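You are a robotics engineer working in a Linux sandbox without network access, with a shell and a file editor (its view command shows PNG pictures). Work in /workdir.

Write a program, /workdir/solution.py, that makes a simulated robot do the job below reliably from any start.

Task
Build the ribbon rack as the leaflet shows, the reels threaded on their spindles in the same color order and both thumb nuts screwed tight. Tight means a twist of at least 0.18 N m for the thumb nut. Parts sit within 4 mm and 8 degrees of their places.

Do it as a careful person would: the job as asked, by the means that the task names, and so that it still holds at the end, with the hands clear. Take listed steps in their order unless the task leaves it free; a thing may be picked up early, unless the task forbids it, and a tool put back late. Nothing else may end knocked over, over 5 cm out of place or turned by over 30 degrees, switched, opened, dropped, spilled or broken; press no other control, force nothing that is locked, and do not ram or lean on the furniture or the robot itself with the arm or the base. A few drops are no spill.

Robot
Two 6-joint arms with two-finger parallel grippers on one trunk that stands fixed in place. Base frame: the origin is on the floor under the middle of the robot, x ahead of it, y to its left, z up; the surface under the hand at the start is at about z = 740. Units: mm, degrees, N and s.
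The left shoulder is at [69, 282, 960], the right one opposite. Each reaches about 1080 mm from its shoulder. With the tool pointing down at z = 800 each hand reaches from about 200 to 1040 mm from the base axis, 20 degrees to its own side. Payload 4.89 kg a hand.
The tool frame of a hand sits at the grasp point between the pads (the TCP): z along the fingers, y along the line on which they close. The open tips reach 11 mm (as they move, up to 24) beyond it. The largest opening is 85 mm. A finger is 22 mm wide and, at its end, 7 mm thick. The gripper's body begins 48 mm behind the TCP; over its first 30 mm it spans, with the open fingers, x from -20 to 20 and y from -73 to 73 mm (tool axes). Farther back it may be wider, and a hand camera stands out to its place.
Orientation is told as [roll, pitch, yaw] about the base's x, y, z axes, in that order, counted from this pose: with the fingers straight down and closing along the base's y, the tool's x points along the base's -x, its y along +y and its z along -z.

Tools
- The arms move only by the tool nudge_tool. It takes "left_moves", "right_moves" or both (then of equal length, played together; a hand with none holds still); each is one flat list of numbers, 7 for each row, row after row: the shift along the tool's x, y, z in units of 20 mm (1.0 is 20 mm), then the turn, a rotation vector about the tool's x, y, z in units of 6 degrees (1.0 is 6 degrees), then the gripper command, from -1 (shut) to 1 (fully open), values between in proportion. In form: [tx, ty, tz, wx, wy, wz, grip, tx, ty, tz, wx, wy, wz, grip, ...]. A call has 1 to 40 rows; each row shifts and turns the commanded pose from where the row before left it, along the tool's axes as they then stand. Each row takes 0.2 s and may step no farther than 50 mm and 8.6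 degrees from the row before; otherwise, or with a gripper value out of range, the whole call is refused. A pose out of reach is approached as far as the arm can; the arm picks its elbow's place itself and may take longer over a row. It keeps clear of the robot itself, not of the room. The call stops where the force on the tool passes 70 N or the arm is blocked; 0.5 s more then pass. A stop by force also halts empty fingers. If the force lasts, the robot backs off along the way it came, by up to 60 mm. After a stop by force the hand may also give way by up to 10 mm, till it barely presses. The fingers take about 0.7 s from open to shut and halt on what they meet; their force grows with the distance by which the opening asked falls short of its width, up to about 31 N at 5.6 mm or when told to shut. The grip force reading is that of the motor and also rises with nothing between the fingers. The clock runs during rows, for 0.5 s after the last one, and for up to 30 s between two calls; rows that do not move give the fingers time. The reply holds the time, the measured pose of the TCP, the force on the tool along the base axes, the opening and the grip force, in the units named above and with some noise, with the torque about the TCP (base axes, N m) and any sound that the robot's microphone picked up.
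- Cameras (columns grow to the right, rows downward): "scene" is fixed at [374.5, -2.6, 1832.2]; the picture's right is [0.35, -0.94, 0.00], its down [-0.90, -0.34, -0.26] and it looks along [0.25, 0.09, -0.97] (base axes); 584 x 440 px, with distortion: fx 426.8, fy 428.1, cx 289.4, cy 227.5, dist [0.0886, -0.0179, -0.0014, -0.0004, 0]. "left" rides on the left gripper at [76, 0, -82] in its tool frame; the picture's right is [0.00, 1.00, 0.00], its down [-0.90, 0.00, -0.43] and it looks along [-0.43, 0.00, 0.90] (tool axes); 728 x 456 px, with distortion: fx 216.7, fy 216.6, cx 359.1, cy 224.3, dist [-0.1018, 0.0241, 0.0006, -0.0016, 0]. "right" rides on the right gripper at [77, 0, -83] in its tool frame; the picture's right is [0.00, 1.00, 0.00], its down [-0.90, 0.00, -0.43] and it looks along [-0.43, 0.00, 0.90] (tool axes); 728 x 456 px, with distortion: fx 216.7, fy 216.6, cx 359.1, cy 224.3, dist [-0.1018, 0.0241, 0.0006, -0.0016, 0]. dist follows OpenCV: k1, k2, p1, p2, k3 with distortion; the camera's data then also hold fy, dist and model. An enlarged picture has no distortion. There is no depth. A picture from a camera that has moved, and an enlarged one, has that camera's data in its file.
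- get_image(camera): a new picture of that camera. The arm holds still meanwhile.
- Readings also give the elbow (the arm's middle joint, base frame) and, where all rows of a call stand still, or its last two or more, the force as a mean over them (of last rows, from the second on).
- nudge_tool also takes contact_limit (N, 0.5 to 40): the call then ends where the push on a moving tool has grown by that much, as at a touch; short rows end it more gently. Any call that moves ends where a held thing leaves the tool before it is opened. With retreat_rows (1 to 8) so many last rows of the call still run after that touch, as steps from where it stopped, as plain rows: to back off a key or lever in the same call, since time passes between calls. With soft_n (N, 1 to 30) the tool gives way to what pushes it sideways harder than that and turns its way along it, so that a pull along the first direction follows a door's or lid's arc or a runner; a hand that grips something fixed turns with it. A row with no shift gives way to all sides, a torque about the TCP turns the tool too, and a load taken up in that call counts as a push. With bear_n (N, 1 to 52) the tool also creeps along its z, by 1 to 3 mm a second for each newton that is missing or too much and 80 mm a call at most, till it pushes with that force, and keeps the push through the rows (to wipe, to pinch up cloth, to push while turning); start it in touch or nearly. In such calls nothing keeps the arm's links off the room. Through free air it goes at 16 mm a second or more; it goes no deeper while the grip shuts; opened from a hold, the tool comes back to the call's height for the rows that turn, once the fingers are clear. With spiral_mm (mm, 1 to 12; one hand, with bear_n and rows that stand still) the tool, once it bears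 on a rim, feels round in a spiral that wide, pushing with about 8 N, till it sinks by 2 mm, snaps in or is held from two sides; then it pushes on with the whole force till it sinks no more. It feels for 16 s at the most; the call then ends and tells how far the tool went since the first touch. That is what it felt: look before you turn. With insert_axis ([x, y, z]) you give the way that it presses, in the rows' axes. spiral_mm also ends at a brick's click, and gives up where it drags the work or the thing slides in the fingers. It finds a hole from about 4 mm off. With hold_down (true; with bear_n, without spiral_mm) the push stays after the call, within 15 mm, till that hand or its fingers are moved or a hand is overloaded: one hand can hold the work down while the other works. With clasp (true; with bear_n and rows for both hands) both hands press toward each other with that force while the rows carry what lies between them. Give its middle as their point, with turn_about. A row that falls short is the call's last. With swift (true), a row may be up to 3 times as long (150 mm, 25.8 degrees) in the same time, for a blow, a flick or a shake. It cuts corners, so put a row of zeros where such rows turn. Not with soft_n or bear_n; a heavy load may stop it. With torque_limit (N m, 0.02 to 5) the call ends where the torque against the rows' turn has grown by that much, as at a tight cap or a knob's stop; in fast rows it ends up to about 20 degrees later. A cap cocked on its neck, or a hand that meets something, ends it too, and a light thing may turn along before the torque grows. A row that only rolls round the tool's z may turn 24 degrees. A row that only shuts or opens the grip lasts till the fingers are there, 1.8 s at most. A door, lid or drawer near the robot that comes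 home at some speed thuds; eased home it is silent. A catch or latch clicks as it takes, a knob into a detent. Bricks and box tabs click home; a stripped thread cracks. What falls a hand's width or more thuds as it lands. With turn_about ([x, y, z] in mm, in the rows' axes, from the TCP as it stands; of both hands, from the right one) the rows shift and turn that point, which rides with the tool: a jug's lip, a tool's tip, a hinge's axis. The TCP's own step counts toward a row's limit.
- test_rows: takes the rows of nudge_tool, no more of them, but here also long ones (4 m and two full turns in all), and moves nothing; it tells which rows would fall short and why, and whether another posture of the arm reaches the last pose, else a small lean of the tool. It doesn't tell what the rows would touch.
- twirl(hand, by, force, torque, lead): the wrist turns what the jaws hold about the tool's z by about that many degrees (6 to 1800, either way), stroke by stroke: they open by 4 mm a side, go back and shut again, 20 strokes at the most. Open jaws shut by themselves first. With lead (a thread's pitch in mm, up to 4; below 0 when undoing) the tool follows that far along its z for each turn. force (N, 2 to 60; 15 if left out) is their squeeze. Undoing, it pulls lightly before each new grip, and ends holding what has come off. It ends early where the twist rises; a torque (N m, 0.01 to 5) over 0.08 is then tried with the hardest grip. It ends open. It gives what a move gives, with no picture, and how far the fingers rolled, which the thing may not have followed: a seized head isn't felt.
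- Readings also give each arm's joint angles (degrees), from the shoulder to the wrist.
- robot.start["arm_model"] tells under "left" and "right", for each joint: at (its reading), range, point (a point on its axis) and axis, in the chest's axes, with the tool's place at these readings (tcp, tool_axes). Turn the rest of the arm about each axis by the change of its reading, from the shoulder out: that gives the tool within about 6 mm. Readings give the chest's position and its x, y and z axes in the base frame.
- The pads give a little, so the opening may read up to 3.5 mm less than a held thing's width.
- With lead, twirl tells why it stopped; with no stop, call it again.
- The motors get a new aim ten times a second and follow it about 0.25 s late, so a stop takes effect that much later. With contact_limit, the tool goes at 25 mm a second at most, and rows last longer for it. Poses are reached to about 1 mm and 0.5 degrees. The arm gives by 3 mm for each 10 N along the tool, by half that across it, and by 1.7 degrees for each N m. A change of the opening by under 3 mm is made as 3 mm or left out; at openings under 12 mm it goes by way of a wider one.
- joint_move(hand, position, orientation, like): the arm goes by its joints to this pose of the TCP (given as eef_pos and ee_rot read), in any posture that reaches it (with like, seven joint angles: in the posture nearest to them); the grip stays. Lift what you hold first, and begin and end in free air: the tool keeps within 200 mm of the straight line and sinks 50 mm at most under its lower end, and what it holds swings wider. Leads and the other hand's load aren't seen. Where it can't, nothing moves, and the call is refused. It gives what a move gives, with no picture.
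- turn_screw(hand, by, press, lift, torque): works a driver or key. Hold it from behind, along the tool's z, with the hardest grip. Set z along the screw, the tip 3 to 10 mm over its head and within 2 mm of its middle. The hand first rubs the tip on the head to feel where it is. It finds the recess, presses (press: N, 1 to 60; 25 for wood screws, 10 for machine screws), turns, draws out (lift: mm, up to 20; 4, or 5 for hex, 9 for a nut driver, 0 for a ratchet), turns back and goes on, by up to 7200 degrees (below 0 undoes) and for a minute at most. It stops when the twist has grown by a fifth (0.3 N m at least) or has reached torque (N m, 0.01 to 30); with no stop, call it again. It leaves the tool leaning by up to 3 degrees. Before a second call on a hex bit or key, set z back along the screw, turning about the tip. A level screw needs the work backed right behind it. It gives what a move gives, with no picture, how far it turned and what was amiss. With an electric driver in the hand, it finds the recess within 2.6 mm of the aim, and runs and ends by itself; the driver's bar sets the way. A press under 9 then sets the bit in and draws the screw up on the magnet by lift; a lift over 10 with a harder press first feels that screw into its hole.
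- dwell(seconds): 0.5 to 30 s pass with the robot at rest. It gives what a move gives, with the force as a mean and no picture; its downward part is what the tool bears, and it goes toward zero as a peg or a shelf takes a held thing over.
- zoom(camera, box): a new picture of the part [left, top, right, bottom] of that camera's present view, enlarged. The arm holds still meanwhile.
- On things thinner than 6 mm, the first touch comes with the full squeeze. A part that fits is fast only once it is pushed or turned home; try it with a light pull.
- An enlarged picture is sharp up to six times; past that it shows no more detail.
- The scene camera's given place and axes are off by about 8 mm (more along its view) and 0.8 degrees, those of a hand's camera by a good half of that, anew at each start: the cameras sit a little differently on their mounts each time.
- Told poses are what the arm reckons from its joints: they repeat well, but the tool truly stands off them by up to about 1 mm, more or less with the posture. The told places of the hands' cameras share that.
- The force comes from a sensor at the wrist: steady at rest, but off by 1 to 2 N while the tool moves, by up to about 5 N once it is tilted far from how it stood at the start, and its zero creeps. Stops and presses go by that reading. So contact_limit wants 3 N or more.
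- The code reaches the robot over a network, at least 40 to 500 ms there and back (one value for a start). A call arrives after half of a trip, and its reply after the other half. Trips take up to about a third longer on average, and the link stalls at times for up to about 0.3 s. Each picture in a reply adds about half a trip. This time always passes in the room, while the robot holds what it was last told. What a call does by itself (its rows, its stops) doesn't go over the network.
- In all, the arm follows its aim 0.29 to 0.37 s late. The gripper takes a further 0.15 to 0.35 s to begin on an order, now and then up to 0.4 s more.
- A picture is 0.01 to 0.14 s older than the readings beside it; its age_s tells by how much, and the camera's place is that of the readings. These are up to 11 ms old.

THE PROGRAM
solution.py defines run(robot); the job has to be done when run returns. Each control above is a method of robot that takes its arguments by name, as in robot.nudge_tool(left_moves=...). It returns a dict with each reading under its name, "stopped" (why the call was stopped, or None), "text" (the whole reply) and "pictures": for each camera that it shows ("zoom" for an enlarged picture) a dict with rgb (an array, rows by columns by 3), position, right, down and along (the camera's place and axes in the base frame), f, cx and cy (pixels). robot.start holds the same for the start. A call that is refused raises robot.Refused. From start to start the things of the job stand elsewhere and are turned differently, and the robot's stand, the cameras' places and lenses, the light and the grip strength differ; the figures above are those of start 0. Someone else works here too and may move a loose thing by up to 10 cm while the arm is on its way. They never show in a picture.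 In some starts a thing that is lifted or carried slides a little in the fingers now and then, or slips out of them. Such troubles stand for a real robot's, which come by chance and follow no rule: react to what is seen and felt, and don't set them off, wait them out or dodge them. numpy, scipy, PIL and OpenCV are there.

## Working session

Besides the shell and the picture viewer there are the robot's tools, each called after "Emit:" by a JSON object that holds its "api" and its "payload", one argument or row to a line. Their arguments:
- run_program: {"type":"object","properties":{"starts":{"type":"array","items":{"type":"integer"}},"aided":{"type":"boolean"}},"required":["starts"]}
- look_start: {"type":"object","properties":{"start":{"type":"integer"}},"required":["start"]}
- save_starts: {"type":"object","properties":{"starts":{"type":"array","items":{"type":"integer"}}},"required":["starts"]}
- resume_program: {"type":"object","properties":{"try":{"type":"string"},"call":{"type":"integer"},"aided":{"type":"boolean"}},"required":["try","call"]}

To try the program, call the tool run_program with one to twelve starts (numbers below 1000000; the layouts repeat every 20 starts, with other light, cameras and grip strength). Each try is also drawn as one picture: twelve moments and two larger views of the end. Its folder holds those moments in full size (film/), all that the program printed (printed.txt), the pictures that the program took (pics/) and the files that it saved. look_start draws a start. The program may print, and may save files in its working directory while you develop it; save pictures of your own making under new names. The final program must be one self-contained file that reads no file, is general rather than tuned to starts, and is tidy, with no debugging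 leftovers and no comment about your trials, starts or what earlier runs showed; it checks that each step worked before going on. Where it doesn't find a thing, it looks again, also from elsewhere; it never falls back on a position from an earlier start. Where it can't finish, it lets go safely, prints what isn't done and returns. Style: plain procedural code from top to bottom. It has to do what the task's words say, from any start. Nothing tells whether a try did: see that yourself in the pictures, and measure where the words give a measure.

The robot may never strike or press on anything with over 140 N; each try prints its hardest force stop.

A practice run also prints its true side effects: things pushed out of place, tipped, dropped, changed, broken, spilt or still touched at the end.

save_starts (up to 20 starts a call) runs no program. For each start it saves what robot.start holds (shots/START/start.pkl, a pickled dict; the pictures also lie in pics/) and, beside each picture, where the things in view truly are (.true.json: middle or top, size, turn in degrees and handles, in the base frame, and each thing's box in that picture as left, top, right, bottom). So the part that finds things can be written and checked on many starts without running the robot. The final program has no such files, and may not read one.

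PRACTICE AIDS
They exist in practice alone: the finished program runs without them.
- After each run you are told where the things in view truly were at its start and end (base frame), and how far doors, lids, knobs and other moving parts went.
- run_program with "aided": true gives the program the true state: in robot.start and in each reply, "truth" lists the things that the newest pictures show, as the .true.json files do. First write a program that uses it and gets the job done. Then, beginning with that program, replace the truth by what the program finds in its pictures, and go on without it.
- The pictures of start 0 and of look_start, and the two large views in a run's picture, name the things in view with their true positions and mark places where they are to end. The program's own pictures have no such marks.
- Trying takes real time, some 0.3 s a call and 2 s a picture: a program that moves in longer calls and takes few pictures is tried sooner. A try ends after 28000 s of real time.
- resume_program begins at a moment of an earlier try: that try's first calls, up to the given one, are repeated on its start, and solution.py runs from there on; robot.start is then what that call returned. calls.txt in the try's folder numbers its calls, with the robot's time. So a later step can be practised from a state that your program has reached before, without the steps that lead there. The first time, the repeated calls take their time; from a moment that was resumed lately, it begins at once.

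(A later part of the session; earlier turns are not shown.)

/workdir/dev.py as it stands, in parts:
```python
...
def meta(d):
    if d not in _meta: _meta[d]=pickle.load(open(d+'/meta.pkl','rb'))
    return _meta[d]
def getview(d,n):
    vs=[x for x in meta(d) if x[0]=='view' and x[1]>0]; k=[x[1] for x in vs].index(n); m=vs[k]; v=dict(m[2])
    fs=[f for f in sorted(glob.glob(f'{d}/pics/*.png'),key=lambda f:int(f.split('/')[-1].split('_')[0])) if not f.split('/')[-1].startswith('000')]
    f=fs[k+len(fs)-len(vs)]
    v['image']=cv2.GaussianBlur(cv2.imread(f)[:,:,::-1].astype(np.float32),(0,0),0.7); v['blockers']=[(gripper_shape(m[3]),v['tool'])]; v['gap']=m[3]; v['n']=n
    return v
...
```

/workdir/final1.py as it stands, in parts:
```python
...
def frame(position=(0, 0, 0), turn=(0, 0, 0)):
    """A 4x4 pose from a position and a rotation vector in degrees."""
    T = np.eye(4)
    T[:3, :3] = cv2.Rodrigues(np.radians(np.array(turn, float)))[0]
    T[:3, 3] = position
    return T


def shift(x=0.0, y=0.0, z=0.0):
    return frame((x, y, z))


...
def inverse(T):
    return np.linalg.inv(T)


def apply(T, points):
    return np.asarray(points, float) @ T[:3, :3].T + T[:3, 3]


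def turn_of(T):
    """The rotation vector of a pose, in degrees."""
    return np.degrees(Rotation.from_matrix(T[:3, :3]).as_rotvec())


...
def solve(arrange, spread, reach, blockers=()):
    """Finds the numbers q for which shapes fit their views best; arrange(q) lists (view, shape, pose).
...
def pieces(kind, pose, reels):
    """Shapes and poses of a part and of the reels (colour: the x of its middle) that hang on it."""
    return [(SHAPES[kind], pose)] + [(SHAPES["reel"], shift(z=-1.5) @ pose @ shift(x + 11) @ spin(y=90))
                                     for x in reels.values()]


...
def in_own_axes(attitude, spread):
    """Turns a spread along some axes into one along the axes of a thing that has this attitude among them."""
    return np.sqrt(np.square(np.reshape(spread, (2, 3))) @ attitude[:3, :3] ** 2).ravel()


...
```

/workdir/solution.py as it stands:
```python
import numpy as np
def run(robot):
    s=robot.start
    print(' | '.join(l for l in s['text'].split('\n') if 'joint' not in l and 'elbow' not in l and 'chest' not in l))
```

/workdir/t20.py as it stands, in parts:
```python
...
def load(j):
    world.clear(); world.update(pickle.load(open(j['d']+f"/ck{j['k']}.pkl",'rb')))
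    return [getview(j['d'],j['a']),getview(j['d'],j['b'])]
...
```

Emit:
{"api": "resume_program", "payload": {
  "try": "049_start405",
  "call": 183,
  "aided": true
}}

```text
start 405: the program ran to its end; ended at 454 s after 0 calls; force stops 0; side effects: ribbon spindle is still touched; picture: runs/055_start405/film.png
truly, at the start (base frame, mm): rack base middle [735.0, -50.0, 759.0], turned -90.0 degrees; slotted side middle [775.0, 105.0, 793.0], turned -90.0 degrees; keeper strip middle [536.0, 90.0, 756.0], turned -11.0 degrees; slotted side middle [775.0, 165.0, 793.0], turned -90.0 degrees; keeper strip middle [560.0, 310.0, 752.0], turned -76.0 degrees; spindle middle [765.0, 286.0, 765.0], turned 90.0 degrees; ribbon reel middle [795.0, -333.0, 759.0], turned -105.0 degrees; ribbon reel middle [626.0, -194.0, 759.0], turned -100.0 degrees; ribbon reel middle [596.0, -435.0, 759.0], turned -69.0 degrees; ribbon reel middle [810.0, -198.0, 759.0], turned -103.0 degrees; spindle middle [765.0, 336.0, 765.0], turned 90.0 degrees; ribbon reel middle [542.0, -199.0, 759.0], turned 79.0 degrees; ribbon reel middle [798.0, -460.0, 759.0], turned -138.0 degrees; ribbon reel middle [723.0, -190.0, 759.0], turned -93.0 degrees; ribbon reel middle [714.0, -313.0, 759.0], turned -173.0 degrees; guide hoop middle [585.0, 135.0, 774.0], turned -90.0 degrees
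truly, at the end (base frame, mm): rack base middle [735.0, -49.0, 759.0], turned -91.0 degrees; slotted side middle [748.0, -118.0, 797.0], turned -91.0 degrees; keeper strip middle [536.0, 90.0, 756.0], turned -11.0 degrees; slotted side middle [750.0, 20.0, 797.0], turned -91.0 degrees; keeper strip middle [560.0, 310.0, 752.0], turned -76.0 degrees; spindle middle [626.0, 3.0, 883.0], turned 150.0 degrees; ribbon reel middle [795.0, -333.0, 759.0], turned -105.0 degrees; ribbon reel middle [626.0, -194.0, 759.0], turned -100.0 degrees; ribbon reel middle [810.0, -198.0, 759.0], turned -103.0 degrees; spindle middle [765.0, 336.0, 765.0], turned 90.0 degrees; ribbon reel middle [650.0, 44.0, 881.0], turned -30.0 degrees; ribbon reel middle [639.0, 25.0, 881.0], turned 149.0 degrees; ribbon reel middle [610.0, -25.0, 881.0], turned -30.0 degrees; guide hoop middle [585.0, 135.0, 774.0], turned -90.0 degrees; thumb nut middle [741.0, 222.0, 755.0], turned -118.0 degrees; thumb nut middle [526.0, 183.0, 750.0], turned 74.0 degrees
t: 453.9 | left_eef_pos: [625.3, 1.9, 895.2] | left_ee_rot: [-0.1, 0.0, 59.9] | left_ft_force: [0.3, 0.5, -1.4] | left_mean force: [0.4, 0.32, -1.19] | left_moment: [-0.07, 0.06, 0.0] | left_finger_gap: 17.1 | left_grip_force: 21.0 | right_eef_pos: [602.3, -36.9, 887.8] | right_ee_rot: [0.3, -75.5, 59.3] | right_ft_force: [1.0, 3.9, -1.0] | right_mean force: [0.97, 4.06, -0.9] | right_moment: [-0.13, -0.07, -0.18] | right_finger_gap: 72.0 | right_grip_force: 0.0
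```

```bash
cd /workdir; cp final1.py solution.py
```

```text
(no output)
```

```bash
cd /workdir; cat > tsp.py <<'EOF'
from dev import *
import sys
from multiprocessing import Pool
P6=lambda T:np.r_[T[:3,3],turn_of(T)]
def fit_held2(views, part, pose, spread, reach, blockers, rs):
    free = np.flatnonzero(SHAPES[part["kind"]]["free"])
    def unpack(q):
        six = np.zeros(6); six[free] = q[:len(free)]
        reels = {colour: x + slid for (colour, x), slid in zip(part["reels"].items(), q[len(free):])}
        return pose @ frame(six[:3], six[3:]), reels
    q, hits = solve(lambda q: [(view, *piece) for view in views for piece in pieces(part["kind"], *unpack(q))],
                    [*spread[free]] + [rs] * len(part["reels"]), reach, blockers)
    count = 1 + len(part["reels"])
    shares = {colour: np.concatenate(hits[k::count] + [[0.6]]).mean() for k, colour in enumerate(part["reels"], 1)}
    return (np.concatenate(hits).mean(), *unpack(q), shares)
def measure(views,part,both,new):
    tool=views[0]['tool']; depth=12
    trials = [(0, 2, 0.15, 0), (0, 4, 1, 0.04), (0, 9, 3, 0.06)]+[(slid, 6, 2, 0.08) for slid in (*range(9, depth, 7), -9)]
    best=(0.55,None)
    for slid,reach,loose,doubt in trials[both:]:
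        if best[0]<0.88-doubt:
            give=((new or 2.5)*loose,1,2.5*loose,0.7,3*loose,1)
            share,*res=fit_held2(views,part,tool@shift(z=slid)@part['grip'],in_own_axes(part['grip'],give),reach,views[0]['blockers'],max(1.5,reach/2) if new else 1.5)
            best=max(best,(share-doubt,(share,*res)),key=lambda t:t[0])
    return best[1]
def nominal(reels):
    out={}
    for c,x in reels.items():
        same=[y for y in reels.values() if y*x>0]
        out[c]=np.sign(x)*(32 if len(same)==1 else 47 if abs(x)==max(np.abs(same)) else 25)
    return out
def job(a):
    d,ns,pose0,reels,truth,off=a
    views=[getview(d,n) for n in ns]; tool=views[0]['tool']
    nom=nominal(reels)
    if off:
        near=min(nom,key=lambda c:np.linalg.norm(apply(pose0,(nom[c],0,0))-views[-1]['pose'][:3,3]))
        for c in nom:
            if nom[c]*nom[near]>0: nom[c]-=np.sign(nom[c])*off
    part={'kind':'spindle','grip':inverse(tool)@pose0,'reels':nom}
    out=[]
    for new in (0,0.6):
        r=measure(views,part,len(ns)==2,new)
        if not r: out.append(None); continue
        share,pose,rl,seen=r
        sp=min((np.array(x['centre']) for x in truth if x['name']=='spindle'),key=lambda c:np.linalg.norm(c-pose[:3,3]))
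        e=pose[:3,:3].T@(pose[:3,3]-sp)
        tr=[(pose[:3,:3].T@(np.array(x['centre'])-sp)) for x in truth if x['name']=='ribbon reel']
        tr=[t[0] for t in tr if np.hypot(t[1],t[2])<6 and abs(t[0])<80]
        out.append((share,e,{c:(x,min(tr,key=lambda t:abs(t-x)) if tr else np.nan,seen[c]) for c,x in rl.items()}))
    return d,ns,out,off
if __name__=='__main__':
    jobs=[]
    for d in sorted(glob.glob('runs/04[78]_*'))+glob.glob('runs/045_start269'):
        if not glob.glob(d+'/meta.pkl'): continue
        M=meta(d); truth=None; done=set()
        for m in M:
            if m[0]=='truth':
                t=m[2]; truth=t if isinstance(t,list) else (t.get('things') or [x for v in t.values() for x in (v['things'] if isinstance(v,dict) else v)])
            if m[0]=='fit' and m[2]=='spindle' and len(m)>7 and m[7] and tuple(m[1]) not in done and m[3][2,3]>830 and truth and any(x['name']=='spindle' for x in truth):
                done.add(tuple(m[1]))
                for off in ((0,7) if len(m[1])==2 else (0,)): jobs.append((d,m[1],m[3],m[7],truth,off))
    print(len(jobs))
    import os
    with Pool(os.cpu_count()) as p: R=p.map(job,jobs,chunksize=4)
    pickle.dump(R,open('tsp.pkl','wb'))
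EOF
nproc; time python3 tsp.py
```

```text
2
811
real	4m7.565s
user	8m1.071s
sys	0m4.888s
```

```bash
cd /workdir; cat > tsp2.py <<'EOF'
import pickle,numpy as np
np.set_printoptions(precision=2,suppress=True,linewidth=170)
R=pickle.load(open('tsp.pkl','rb'))
for both,off in ((2,0),(2,7),(1,0)):
    S=[r for r in R if len(r[1])==both and r[3]==off]
    for k in (0,1):
        ok=[r[2][k] for r in S if r[2][k]]
        E=np.abs([o[1] for o in ok]); sh=np.array([o[0] for o in ok])
        re=np.array([abs(x-t) for o in ok for x,t,s in o[2].values() if s>0.8 and not np.isnan(t)])
        print(both,off,'new' if k else 'old',len(ok),'/',len(S),'share',np.percentile(sh,[1,10,50]),'ax',np.percentile(E[:,0],[50,95,99,100]),'lat',np.percentile(np.hypot(E[:,1],E[:,2]),[50,95,99,100]),'reel',np.percentile(re,[50,95,99,100]))
S=[r for r in R if len(r[1])==2 and r[3]==0 and r[2][1]]
X=np.array([(abs(x),abs(t),s) for r in S for x,t,s in r[2][1][2].values() if abs(x)>42])
print('outer fitted',np.percentile(X[:,0],[0,1,50,95,99,100]),'true',np.nanpercentile(X[:,1],[0,1,50,95,99,100]))
EOF
python3 tsp2.py
```

```text
2 0 old 353 / 353 share [0.78 0.85 0.92] ax [0.5  1.35 3.07 3.55] lat [0.97 1.79 2.23 2.31] reel [0.49 1.57 2.22 3.55]
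2 0 new 353 / 353 share [0.78 0.85 0.92] ax [0.49 1.44 2.83 3.23] lat [0.97 1.77 2.23 2.37] reel [0.54 2.06 3.05 5.47]
2 7 old 353 / 353 share [0.7  0.79 0.85] ax [ 4.7   8.35  9.48 11.66] lat [0.96 1.9  2.22 2.48] reel [4.77 8.05 8.61 9.99]
2 7 new 353 / 353 share [0.78 0.84 0.91] ax [0.46 1.36 3.36 3.63] lat [1.03 1.99 2.25 2.47] reel [0.9  6.54 8.65 9.89]
1 0 old 105 / 105 share [0.73 0.79 0.85] ax [0.45 1.17 1.49 1.72] lat [0.79 2.14 3.44 3.6 ] reel [0.42 1.32 2.12 2.7 ]
1 0 new 105 / 105 share [0.75 0.78 0.84] ax [0.46 1.25 1.74 2.05] lat [0.89 2.17 2.86 3.62] reel [0.47 1.57 2.89 3.07]
outer fitted [44.21 44.81 46.96 48.97 50.09 51.61] true [46.14 46.5  47.5  48.06 48.37 48.38]
```

```bash
cd /workdir; cat src/50_survey.py; sed -n 1,58p src/20_shapes.py
```

```text
# ---------------------------------------------------------------- finding the things

def leanings(hand, point):
    """Ever larger turns about the point, that bring a hand over it toward its shoulder or off the wall."""
    outward = unit((point - world["shoulder"][hand]) * [1, 1, 0])
    return [about(point, lean * np.cross(way, (0, 0, 1))) for lean in range(0, 56, 4)
            for way in (outward, (0, -1, 0), unit(outward - (0, 1, 0)))]


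def viewpoint(hand, point, away, yaw=0.0, pitch=0.0, slant=10.0, tilt=(0, 0, 0)):
    """A pose over all the things to look at the point from; it leans as far as the arm's reach asks."""
    for leaning in leanings(hand, point):
        for more in range(0, 200, 10):
            pose = leaning @ about(point, tilt) @ looking_at(point, away + more, yaw, pitch, slant)
            if pose[2, 3] > world["mat"] + 130:
                if reachable(hand, pose):
                    return pose
                break
    raise Setback(f"the {hand} hand cannot look at {np.round(point)}")


def park(hand):
    """Takes the hand out of the other one's way."""
    goal = hand_pose((430, SIGN[hand] * 390, world["mat"] + 240))
    if distance(world["aim"][hand], goal) > 5:
        travel(hand, goal, world["mat"] + 170)


def seek_base(view, height, centre, size, yaws):
    """The best place (score, pose) for the base, which an uncalibrated camera may show well off its height."""
    hits = [hit for off in range(-24, 25, 8)
            for hit in search(view, SHAPES["base"], np.eye(4), height + off, centre, size, yaws)[:1]]
    return max(hits, key=lambda hit: hit[0], default=(0, None))


def spot_base():
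    """The rough pose of the base, from the first pictures or else from new ones."""
    views, top = list(world["lens"].values()), world["mat"] + 22
    for place in (None, (650, 100), (650, -150), (500, 0), (800, 0), (650, 350), (650, -400)):
        if place:
            hand = "left" if place[1] >= 0 else "right"
            park(OTHER[hand])
            travel(hand, viewpoint(hand, (*place, world["mat"]), 400), world["mat"] + 240)
            views = [take_picture(hand)]
        yaws = np.arange(-180, 180, 3) if place else np.arange(-20, 21, 2)
        score, pose = max((seek_base(view, top, view["tool"][:2, 3] + (80, 0), 400, yaws) for view in views),
                          key=lambda hit: hit[0])
        if score > (0.5 if place else 0.58):
            return shift(z=top - pose[2, 3]) @ pose
    raise Setback("the base is nowhere to be seen")


def calibrate(hand, base):
    """Finds how the hand's camera truly sits, from views of the base. Returns the base's pose."""
    shape = SHAPES["base"]
    corners = [corner for corner, _ in shape["lines"][:4]]
    world["correction"][hand] = np.eye(4)
    views, seen = [], []
    for away, yaw, pitch in ((330, 0, 8), (230, 0, -22), (240, -80, 20), (225, 0, 12), (240, 80, 20), (235, 80, -15)):
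        travel(hand, viewpoint(hand, base[:3, 3], away, SIGN[hand] * yaw, pitch), base[2, 3] + 120)
        view = close_up(hand, apply(base, corners), 20)
        score, pose = seek_base(view, base[2, 3], base[:2, 3], 180, yaw_of(base) + np.arange(-4, 5))
        if score:
            pose, share = fit([view], shape, pose, (4, 4, 8, 0.5, 0.5, 1), 8)
            pose, share = fit([view], shape, pose, (2, 2, 2, 0.5, 0.5, 0.5), 3)
            if share > 0.7:
                views.append(view)
                seen.append(pose)
    if len(views) < 5:
        raise Setback(f"the {hand} camera did not see the base well")

    def arrange(q):
        pose = base @ frame(q[6:9], (0, 0, q[9]))
        return [(view, shape, view["pose"] @ inverse(view["pose"] @ frame(q[:3], q[3:6])) @ pose) for view in views]

    def misfit(q):
        return np.ravel([apply(entry[2], corners) - apply(fitted, corners) for entry, fitted in zip(arrange(q), seen)])

    rough = least_squares(misfit, np.zeros(10)).x
    fine, hits = solve(lambda q: arrange(rough + q), [2, 2, 3, 0.4, 0.4, 0.4, 2, 2, 2, 0.5], 3)
    if np.concatenate(hits).mean() < 0.8:
        raise Setback(f"the views of the {hand} camera do not agree")
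    q = rough + fine
    world["correction"][hand] = frame(q[:3], q[3:6])
    return base @ frame(q[6:9], (0, 0, q[9]))


def gap_to(shape, pose, points):
    """The distance from the nearest of the points to the shape's solids (below zero inside)."""
    points = apply(inverse(pose), points)
    beyond = [np.maximum(low - points, points - high) for low, high in shape["boxes"]]
    for axis, centre, radius, half in shape["rods"]:
        offset = points - centre
        beyond.append(np.stack([np.linalg.norm(np.delete(offset, axis, 1), axis=1) - radius,
                                np.abs(offset[:, axis]) - half], 1))
    return min((np.linalg.norm(np.maximum(b, 0), axis=1) + np.minimum(b.max(1), 0)).min() for b in beyond)


def core_points(shape):
    """A few points well inside the shape's solids."""
    points = [low + k * (high - low) for low, high in shape["boxes"] for k in (0.3, 0.5, 0.7)]
    for axis, centre, radius, half in shape["rods"]:
        size = np.where(np.arange(3) == axis, half, radius)
        points += [centre + 0.6 * size * way for way in np.vstack([np.eye(3), -np.eye(3)])]
    return np.array(points)


def hull_points(shape):
    """The corners of boxes round the shape's solids."""
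    boxes = list(shape["boxes"])
    for axis, centre, radius, half in shape["rods"] + [(*ring, 0) for ring in shape["rings"]]:
        size = np.where(np.arange(3) == axis, half, radius)
        boxes.append((centre - size, centre + size))
    return np.array([np.where(corner, low, high) for low, high in boxes for corner in np.ndindex(2, 2, 2)])


def rack_parts():
    """Shapes and poses of the base and of what is built onto it."""
    return [piece for kind, place, reels in [("base", np.eye(4), {}), *world["built"].values()]
            for piece in pieces(kind, world["base"] @ place, reels)]


def pieces(kind, pose, reels):
    """Shapes and poses of a part and of the reels (colour: the x of its middle) that hang on it."""
    return [(SHAPES[kind], pose)] + [(SHAPES["reel"], shift(z=-1.5) @ pose @ shift(x + 11) @ spin(y=90))
                                     for x in reels.values()]


def held_parts(*hands):
    """Shapes and poses of what these hands hold."""
    return [piece for hand, part in world["held"].items() if part and hand in hands
            for piece in pieces(part["kind"], read_pose(hand) @ part["grip"], part["reels"])]


def threaded():
    """The colours of the reels that hang on a spindle, in the rack or in a hand."""
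    loads = [reels for _, _, reels in world["built"].values()]
    loads += [part["reels"] for part in world["held"].values() if part]
    return [colour for reels in loads for colour in reels]


def over_base(point):
    return gap_to(SHAPES["base"], world["base"], [(*point[:2], world["base"][2, 3])]) < 15


def on_rack(point):
    return over_base(point) and point[2] > world["base"][2, 3]


def in_rack(points, depth):
    """Whether any of the points lies that deep inside a part of the rack."""
    return any(gap_to(shape, place, points) < -depth for shape, place in rack_parts())


def outside_rack(kind, pose):
    """Whether such a part could be at this pose without being one that is built in, or inside one."""
    return not in_rack(apply(pose, core_points(SHAPES[kind])), 2) and all(
        distance(place, pose) > 15 for shape, place in rack_parts() if shape is SHAPES[kind])


def in_holder(thing):
    """Whether a thing stands in the holder that it came in."""
    pose = thing["pose"]
    return (thing["kind"] in HOLDERS and pose[2, 2] > 0.9 and pose[2, 3] > world["mat"] + 13
            and distance(pose, world["base"]) > 130)


def ribbon_misfit(views, pose):
    """How far a reel's ring is from each ribbon colour, by the light it takes from the reel's least glaring white."""
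    seen = [(colour_at(view, pose, circle(10.5)), colour_at(view, pose, circle(20))) for view in views]
    seen = [pair for pair in seen if pair[0] is not None and pair[1] is not None]
    if not seen:
        return None
    white, ring = min(seen, key=lambda pair: max(pair[0].max(), 235))
    taken = 1 - (ring + 1) / (white + 1)
    return {name: np.hypot(np.linalg.norm(unit(taken) - unit(1 - np.array(colour))),
                           0.4 * (np.linalg.norm(taken) - np.linalg.norm(1 - np.array(colour))))
            for name, colour in RIBBONS.items()}


def looks_like(kind, view, pose):
    """Whether the colours at this pose suit such a part, or are too washed out to tell."""
    along = np.linspace(-1, 1, 9)[:, None] * [1, 0, 0]
    body = core_points(SHAPES[kind])
    probes = {"reel": (circle(10.5), circle(20)), "hoop": (35 * along,) * 2,
              "nut": (circle(8.5, -4.7), circle(0.8, -14 * (pose[2, 2] < 0))),
              "spindle": (np.vstack([30 * along + (50, 0, 0), 30 * along - (50, 0, 0)]), 10 * along)}
    first, second = (colour_at(view, pose, points) for points in probes.get(kind, (body, body)))
    if first is None or second is None:
        return False
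    if second.min() > WASHED_OUT or kind not in ("reel", "nut") and second.max() > 248:
        return True
    red, yellow = tint(view, first)
    if kind == "reel" and pose[2, 2] < 0.5:
        before, ribbon, after = (colour_at(view, shift(z=26) @ pose, 5 * along + (x, 0, -11)) for x in (-42, 0, 42))
        return all(beside is not None and np.abs(np.log((beside + 8) / (ribbon + 8))).max() > 0.25
                   for beside in (before, after)) if ribbon is not None else False
    if kind == "reel":
        return (first / (second + 1)).max() > 1.06
    if kind == "nut":
        return red + yellow > 0.7 or (abs(pose[2, 2]) > 0.5 and first.sum() > 1.1 * second.sum())
    if kind == "spindle":
        return first[1] > 1.15 * second[1] and tint(view, second).sum() > 0.25
    if kind == "keeper":
        return red > 0.1 and red > 0.7 * yellow
    return red + yellow > (0.3 if kind == "hoop" else 0.15)


def shows_face(view, pose):
    """Whether the view shows a reel's face at this pose: a white ring all round inside a coloured one."""
    cosine = unit(apply(inverse(pose), view["pose"][:3, 3]) + (0, 0, 11))[2]
    white, ring = (sample(view, project(view, apply(pose, circle(radius, -22 * (cosine < 0))))[None])[0].min(1)
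                   for radius in (10.5, 20))
    return abs(cosine) > 0.25 and np.percentile(white, 25) > 1.08 * np.percentile(ring, 75)


def over_mat(view, points):
    """The share of these points under which the view shows the mat's colour."""
    colours = sample(view, project(view, points * [1, 1, 0] + [0, 0, world["mat"]])[None])[0]
    return np.mean(tint(view, colours).sum(1) < 0.25)


def in_own_axes(attitude, spread):
    """Turns a spread along some axes into one along the axes of a thing that has this attitude among them."""
    return np.sqrt(np.square(np.reshape(spread, (2, 3))) @ attitude[:3, :3] ** 2).ravel()


def settle(views, shape, pose, blockers):
    """Fits a shape that rests on the mat, on the table beside it or on something else, level or leaning.

    Returns the share of its outline that fits, less a doubt about odd ways to rest, its pose and that pose's spread."""
    hull = apply(pose, hull_points(shape)) - pose[:3, 3]
    on_mat = over_mat(views[0], pose[:3, 3] + hull + 9 * unit(hull * [1, 1, 0])) > 0.8
    sight, stereo = unit(pose[:3, 3] - views[0]["pose"][:3, 3]), len(views) > 1
    level, leaning, steep = (in_own_axes(spin(z=-yaw_of(pose)) @ pose, spread) for spread in (LEVEL, LEANING, STEEP))
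    trials = [(0, level, 0)] + [(8, level, 0.02), (4, leaning, 0.07)] * (stereo or not on_mat)
    trials += [(-3, leaning, 0.1), (-12, leaning, 0.1)] + [(sink, steep, 0.1) for sink in (-10, 8)] * stereo
    if 0.1 < abs(pose[2, 2]) < 0.9:
        trials = [(sink, leaning, 0.07) for sink in (0, 5, -5)]
    best = (0, None, None)
    for sink, spread, doubt in trials:
        if best[0] < (0.88 if sink > 0 or stereo else 0.7) - doubt:
            fitted = frame(sight * sink / -sight[2]) @ pose
            if spread is steep:
                for reach in (14, 8):
                    fitted, _ = fit(views, shape, fitted, steep, reach, blockers)
                spread = leaning
            fitted, share = fit(views, shape, fitted, spread, 4, blockers)
            best = max(best, (share - doubt, fitted, spread), key=lambda trial: trial[0])
    for _ in range(2 * (stereo and best[0] > 0.5 and (best[2] is leaning or best[0] < 0.8))):
        fitted, share = fit(views, shape, best[1], 2 * leaning, 4, blockers)
        best = max(best, (share - 0.07, fitted, leaning), key=lambda trial: trial[0])
    return best


def out_of_sight(view, shape, pose):
    """The share of a shape's outline that lies behind the rack or outside the view."""
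    points = apply(pose, outline(shape, apply(inverse(pose), view["pose"][:3, 3]), 3.0)[0])
    return np.mean(behind(view, points, rack_parts(), 0.8) | ~in_picture(view, project(view, points), 3))


def candidates(view, kind, stance, floor, centre, size):
    """The likeliest places (score, pose) of such a part in this stance on a floor, within the square."""
    attitude, height, band, yaws = stance
    shape = SHAPES[kind]
    count = 1 if band < 2 else int(np.ceil(size / 60))
    steps = (2 * np.arange(count) + 1 - count) * size / count
    hits = [hit for x in steps for y in steps for hit in search(
        view, shape, attitude, floor + height, centre[:2] + (x, y), size / count + 30 * (count > 1), yaws, band)]
    hits = [(score, pose) for score, pose in sorted(hits, key=lambda hit: -hit[0])
            if score > 0.4 and looks_like(kind, view, pose) and outside_rack(kind, pose)
            and (floor == world["mat"] or over_base(apply(pose, core_points(shape).mean(0))))]
    return [hit for hit in hits if hit[0] > 0.5 * hits[0][0]][:10 if kind == "reel" and band < 2 else 4]


def detect(views, kind, centre, size, as_delivered=False):
    """The things of this kind that the views show within the square around the centre, the surest first."""
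    view, base, found = views[0], world["base"][:3, 3], []
    areas = [(world["mat"], centre, size)]
    if not as_delivered and np.abs(centre[:2] - base[:2]).max() < size + 80:
        floors = (base[2], base[2] + RACK_HEIGHT) if world["built"] else (base[2],)
        areas += [(floor, centre, size) if size < 130 else (floor, base, 130) for floor in floors]
    for stance in STANCES[kind][:1 if as_delivered else None]:
        for score, pose in (hit for area in areas for hit in candidates(view, kind, stance, *area)):
            share, pose, spread = settle(views, SHAPES[kind], pose, rack_parts())
            if share < 0.35 or not outside_rack(kind, pose):
                continue
            faced = kind == "reel" and any(shows_face(each, pose) for each in views)
            share += 0.12 * faced - 0.6 * max(out_of_sight(view, SHAPES[kind], pose) - 0.2, 0)
            if share > 0.47 and (faced or kind != "reel" or pose[2, 2] > 0.6):
                slant = np.hypot(*unit(pose[:3, 3] - view["pose"][:3, 3])[:2])
                found.append({"kind": kind, "pose": pose, "spread": spread, "share": share, "reels": {},
                              "score": (score + 3 * share) / 4 - 0.1 * slant, "views": views[:2 * len(views) - 2],
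                              "misfit": ribbon_misfit(views, pose) if kind == "reel" and pose[2, 2] > 0.6 else None})
    return sorted(found, key=lambda thing: -thing["score"])


def overlap(thing, other):
    return any(gap_to(SHAPES[a["kind"]], a["pose"], apply(b["pose"], core_points(SHAPES[b["kind"]]))) < 2
               for a, b in ((thing, other), (other, thing)))


def remember(found):
    """Adds things to those that lie about; one gives way to a surer one of its kind, or a much surer other one."""
    kept = []
    for thing in sorted(world["things"] + found, key=lambda thing: -thing["score"]):
        rivals = [other for other in kept if other["kind"] == thing["kind"] or other["score"] > thing["score"] + 0.12]
        if thing["score"] > 0.5 and not any(overlap(thing, other) for other in rivals):
            kept.append(thing)
    world["things"] = kept


def survey(hand, spot, kinds, as_delivered=False):
    """Looks down on this spot (from the base's middle) for things of these kinds."""
    point = world["base"][:3, 3] + (*spot, -22)
    make_room(hand, point)
    travel(hand, viewpoint(hand, point, 320, 0, 10), world["mat"] + 150)
    view = take_picture(hand)
    found = [thing for kind in kinds for thing in detect([view], kind, point + (-30, 0, 0), 250, as_delivered)]
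    # Only a setback can have left a loose part on the rack.
    remember([thing for thing in found if world["retrying"] or not on_rack(middle_of(thing))])


def make_room(hand, point):
    """Sends the other hand aside if it is near the point."""
    other = OTHER[hand]
    pose = world["aim"][other]
    short = 290 - SIGN[other] * (pose[1, 3] - point[1])
    if short > 0 and not world["held"][other]:
        park(other)
        pose = world["aim"][other]
        short = 290 - SIGN[other] * (pose[1, 3] - point[1])
    aside = [shift(y=SIGN[other] * way) @ pose for way in np.arange(short, 0, -20)]
    aside = [pose for pose in aside if reachable(other, pose)]
    if aside:
        move(other, aside[0], step=30)


def on_rim(thing):
    return thing["kind"] in ("reel", "nut") and abs(thing["pose"][2, 2]) < 0.71


def middle_of(thing):
    return apply(thing["pose"], hull_points(SHAPES[thing["kind"]]).mean(0))


def tries_at(thing):
    """How often a look at this thing's place has come to nothing since the last part was gripped."""
    return sum(np.linalg.norm(place - middle_of(thing)) < 20 for place in world["tried"])


def likeliest(kind, colour, least=0.0):
    """The known thing that most likely is the part asked for, or None; one that has fallen goes before its twin."""
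    things = [thing for thing in world["things"] if thing["kind"] == kind and tries_at(thing) < 3]
    if colour:
        lying = [thing for thing in things if thing["misfit"]]
        wanted = [name for name in RIBBONS if name not in threaded()]
        costs = np.array([[thing["misfit"][name] - thing["score"] for name in wanted] for thing in lying])
        pairs = zip(*linear_sum_assignment(costs.reshape(len(lying), len(wanted))))
        things = [lying[i] for i, j in pairs if wanted[j] == colour] or [t for t in things if not t["misfit"]]

    def promise(thing):
        fallen = any(np.linalg.norm(place - middle_of(thing)) < 130 for place in world["fallen"])
        return thing["score"] - 0.1 * on_rim(thing) - 0.08 * tries_at(thing) + 0.3 * (fallen and not in_holder(thing))

    return max((thing for thing in things if promise(thing) > least), key=promise, default=None)


def forget(thing):
    world["things"] = [other for other in world["things"] if other is not thing]


def examine(hand, thing):
    """A close look at a thing, from above and from across it, and from elsewhere on another try.

    Returns the thing as it is, or None if it is not there."""
    kind, along, tries = thing["kind"], thing["pose"][:3, 0], tries_at(thing)
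    hull = apply(thing["pose"], hull_points(SHAPES[kind]))
    point, size = hull.mean(0), np.ptp(hull, axis=0).max()
    heading = arm_state(hand, hand_pose(point))[0] + 40 * SIGN[hand] * (tries == 2)
    inward = np.sign(np.cross(along, (0, 0, 1)) @ (np.array([0, 0.5 * world["shoulder"][hand][1], 0]) - point))
    forget(thing)
    world["tried"].append(point)
    make_room(hand, point)
    views = []
    for tilt in ((28, -20, 36)[tries] * inward * along, (0, 0, 0)):
        travel(hand, viewpoint(hand, point, 140 + 0.5 * size, heading, 8, 5, tilt), world["mat"] + 135)
        views.insert(0, close_up(hand, hull, 18 + 8 * tries))
    found = []
    for order in (views, views[::-1]):
        if not found or found[0]["share"] < 0.95:
            found += [other for other in detect(order, kind, point, 25 + 0.5 * size)
                      if other["share"] > 0.72 - 0.03 * tries and np.linalg.norm((middle_of(other) - point)[:2]) < 22]
            found = sorted(found, key=lambda other: -other["share"])[:1]
    if not found or on_rim(found[0]) and abs(found[0]["pose"][:3, 0] @ along) < 0.7:
        remember(found or detect([take_picture(hand)], kind, point, 150))
        return None
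    if not on_rim(found[0]):
        world["tried"].pop()
    world["things"] = [other for other in world["things"] if not overlap(other, found[0])] + found
    return found[0]


def room_at(points, spared):
    """The distance from these points to the nearest thing but the spared one."""
    parts = [(SHAPES[thing["kind"]], thing["pose"]) for thing in world["things"]
             if thing is not spared and thing["score"] > 0.65] + world["holders"] + rack_parts()
    low = points[points[:, 2] < max(world["mat"] + 115, points[0, 2] + 1)]
    return min([gap_to(*part, low) for part in parts if np.linalg.norm(part[1][:3, 3] - low[0]) < 250], default=99)


def locate(kind, colour, choose_hand):
    """Finds a part that lies ready to be gripped, and looks at it closely. Returns the hand that looked and it.

    It tries the places that it knows, then surveys the table spot by spot, and at last tries the doubtful places."""
    left_free = not world["held"]["left"]
    surveys = [(spot, 0.62, 3) for spot in SEARCH_SPOTS if left_free or spot[1] <= 200]
    for spot, least, looks in [(None, 0.5, 6), *surveys, (None, 0.35, 10)]:
        if spot:
            survey("left" if left_free and spot[1] > -60 else "right", spot, [kind])
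        for _ in range(looks):
            known = likeliest(kind, colour, least)
            if not known:
                break
            hand = choose_hand(middle_of(known))
            thing = examine(hand, known)
            if thing and on_rim(thing):
                lay_flat(hand, thing)
            elif thing and (not colour or thing is likeliest(kind, colour)):
                return hand, thing
    world["tried"] = []
    raise Setback(f"no {colour + ' ' if colour else ''}{kind} was found", weight=4)


def find_base(hand, yaw=0.0):
    """Measures the base anew, from above, with whatever the hand holds."""
    shape = SHAPES["base"]
    corners = [corner for corner, _ in shape["lines"][:4]]
    for _ in range(3):
        base = world["base"]
        point = apply(base, (-10, 0, 0))
        make_room(hand, point)
        pose = viewpoint(hand, point, 265, yaw_of(base) + yaw, 0, 2 if world["held"][hand] else 10)
        travel(hand, pose, world["mat"] + 185, step=30)
        view = close_up(hand, apply(base, corners), 12)
        blockers = rack_parts()[1:] + held_parts(hand)
        base, share = fit([view], shape, base, (2, 2, 0.7, 0, 0, 0.7), 5, blockers)
        if share > 0.72:
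            world["base"] = base
            return view
        hits = search(take_picture(hand), shape, np.eye(4), base[2, 3], base[:2, 3], 290,
                      yaw_of(base) + np.arange(-60, 61, 2))
        if hits:
            world["base"] = hits[0][1]
    raise Setback("the base cannot be made out")


# ---------------------------------------------------------------- the shapes of the kit's parts

def make_shape(boxes=(), rods=(), lines=(), rings=(), wires=(), spacing=2.0, round_about=None):
    """Solids (boxes: two corners; rods: axis, centre, radius, half length) and the edges that show on them
    (lines: two ends; rings: axis, centre, radius; wires, which show their flanks: two ends, radius)."""
    rods = [(axis, np.array(centre, float), radius, half) for axis, centre, radius, half in rods]
    flanked = [(centre - half * np.eye(3)[axis], centre + half * np.eye(3)[axis], radius)
               for axis, centre, radius, half in rods]
    return {"boxes": [(np.minimum(a, b).astype(float), np.maximum(a, b).astype(float)) for a, b in boxes],
            "rods": rods, "wires": flanked + list(wires),
            "lines": [(np.array(a, float), np.array(b, float)) for a, b in lines],
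            "rings": [(axis, np.array(centre, float), radius) for axis, centre, radius in rings],
            "spacing": spacing, "free": np.array([True] * 3 + [axis != round_about for axis in range(3)])}


def rectangle(x0, x1, y0, y1, z):
    corners = [(x0, y0, z), (x1, y0, z), (x1, y1, z), (x0, y1, z)]
    return list(zip(corners, corners[1:] + corners[:1]))


def uprights(x0, x1, y0, y1, z0, z1):
    return [((x, y, z0), (x, y, z1)) for x in (x0, x1) for y in (y0, y1)]


def gripper_shape(gap):
    """The gripper at this opening, in its tool frame."""
    half, tip = gap / 2, tip_depth(gap)
    boxes = [((-20, -40, -80), (20, 40, -48)), ((-40, -45, -240), (40, 45, -78))]
    for s in (-1, 1):
        boxes += [((-11, s * half, tip - 38), (11, s * (half + 7.5), tip - 1)),
                  ((-13, s * (half + 3), tip - 48), (13, s * (half + 16), tip - 22)),
                  ((-14, s * (half + 3), tip - 62), (14, s * (half + 30), tip - 38))]
        for k in np.linspace(0, 1, 4):
            y, z = 13 + k * (half - 5), -50 + k * (tip + 3)
            boxes.append(((-19.5, s * (y - 4), z - 10), (19.5, s * (y + 7), z + 7)))
    return make_shape(boxes)


def gripper_points(gap):
    """Points throughout the gripper and its camera."""
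    camera = ((55, -24, -115), (102, 24, -68))
    points = [(x, s * (gap / 2 + y), tip_depth(gap)) for x in (-5, 0, 5) for y in (0, 7.5) for s in (-1, 1)]
    for box in gripper_shape(gap)["boxes"] + [camera]:
        points += product(*(np.linspace(low, high, min(int((high - low) / 8) + 2, 6)) for low, high in zip(*box)))
    return np.array(points)


def tip_depth(gap):
    """How far the fingertips reach beyond the TCP at this opening."""
    return -32.6 + np.sqrt(57.2 ** 2 - (gap / 2 - 5.4) ** 2)


def side_shape():
    """A slotted side, chamfered at its slots; the origin is on its top, under the stud."""
    boxes = [((-57.8, -7.9, -72), (57.8, 7.9, -24))]
    lines = rectangle(-57.8, 57.8, -7.9, 7.9, -72) + uprights(-57.8, 57.8, -7.9, 7.9, -72, 0)
```

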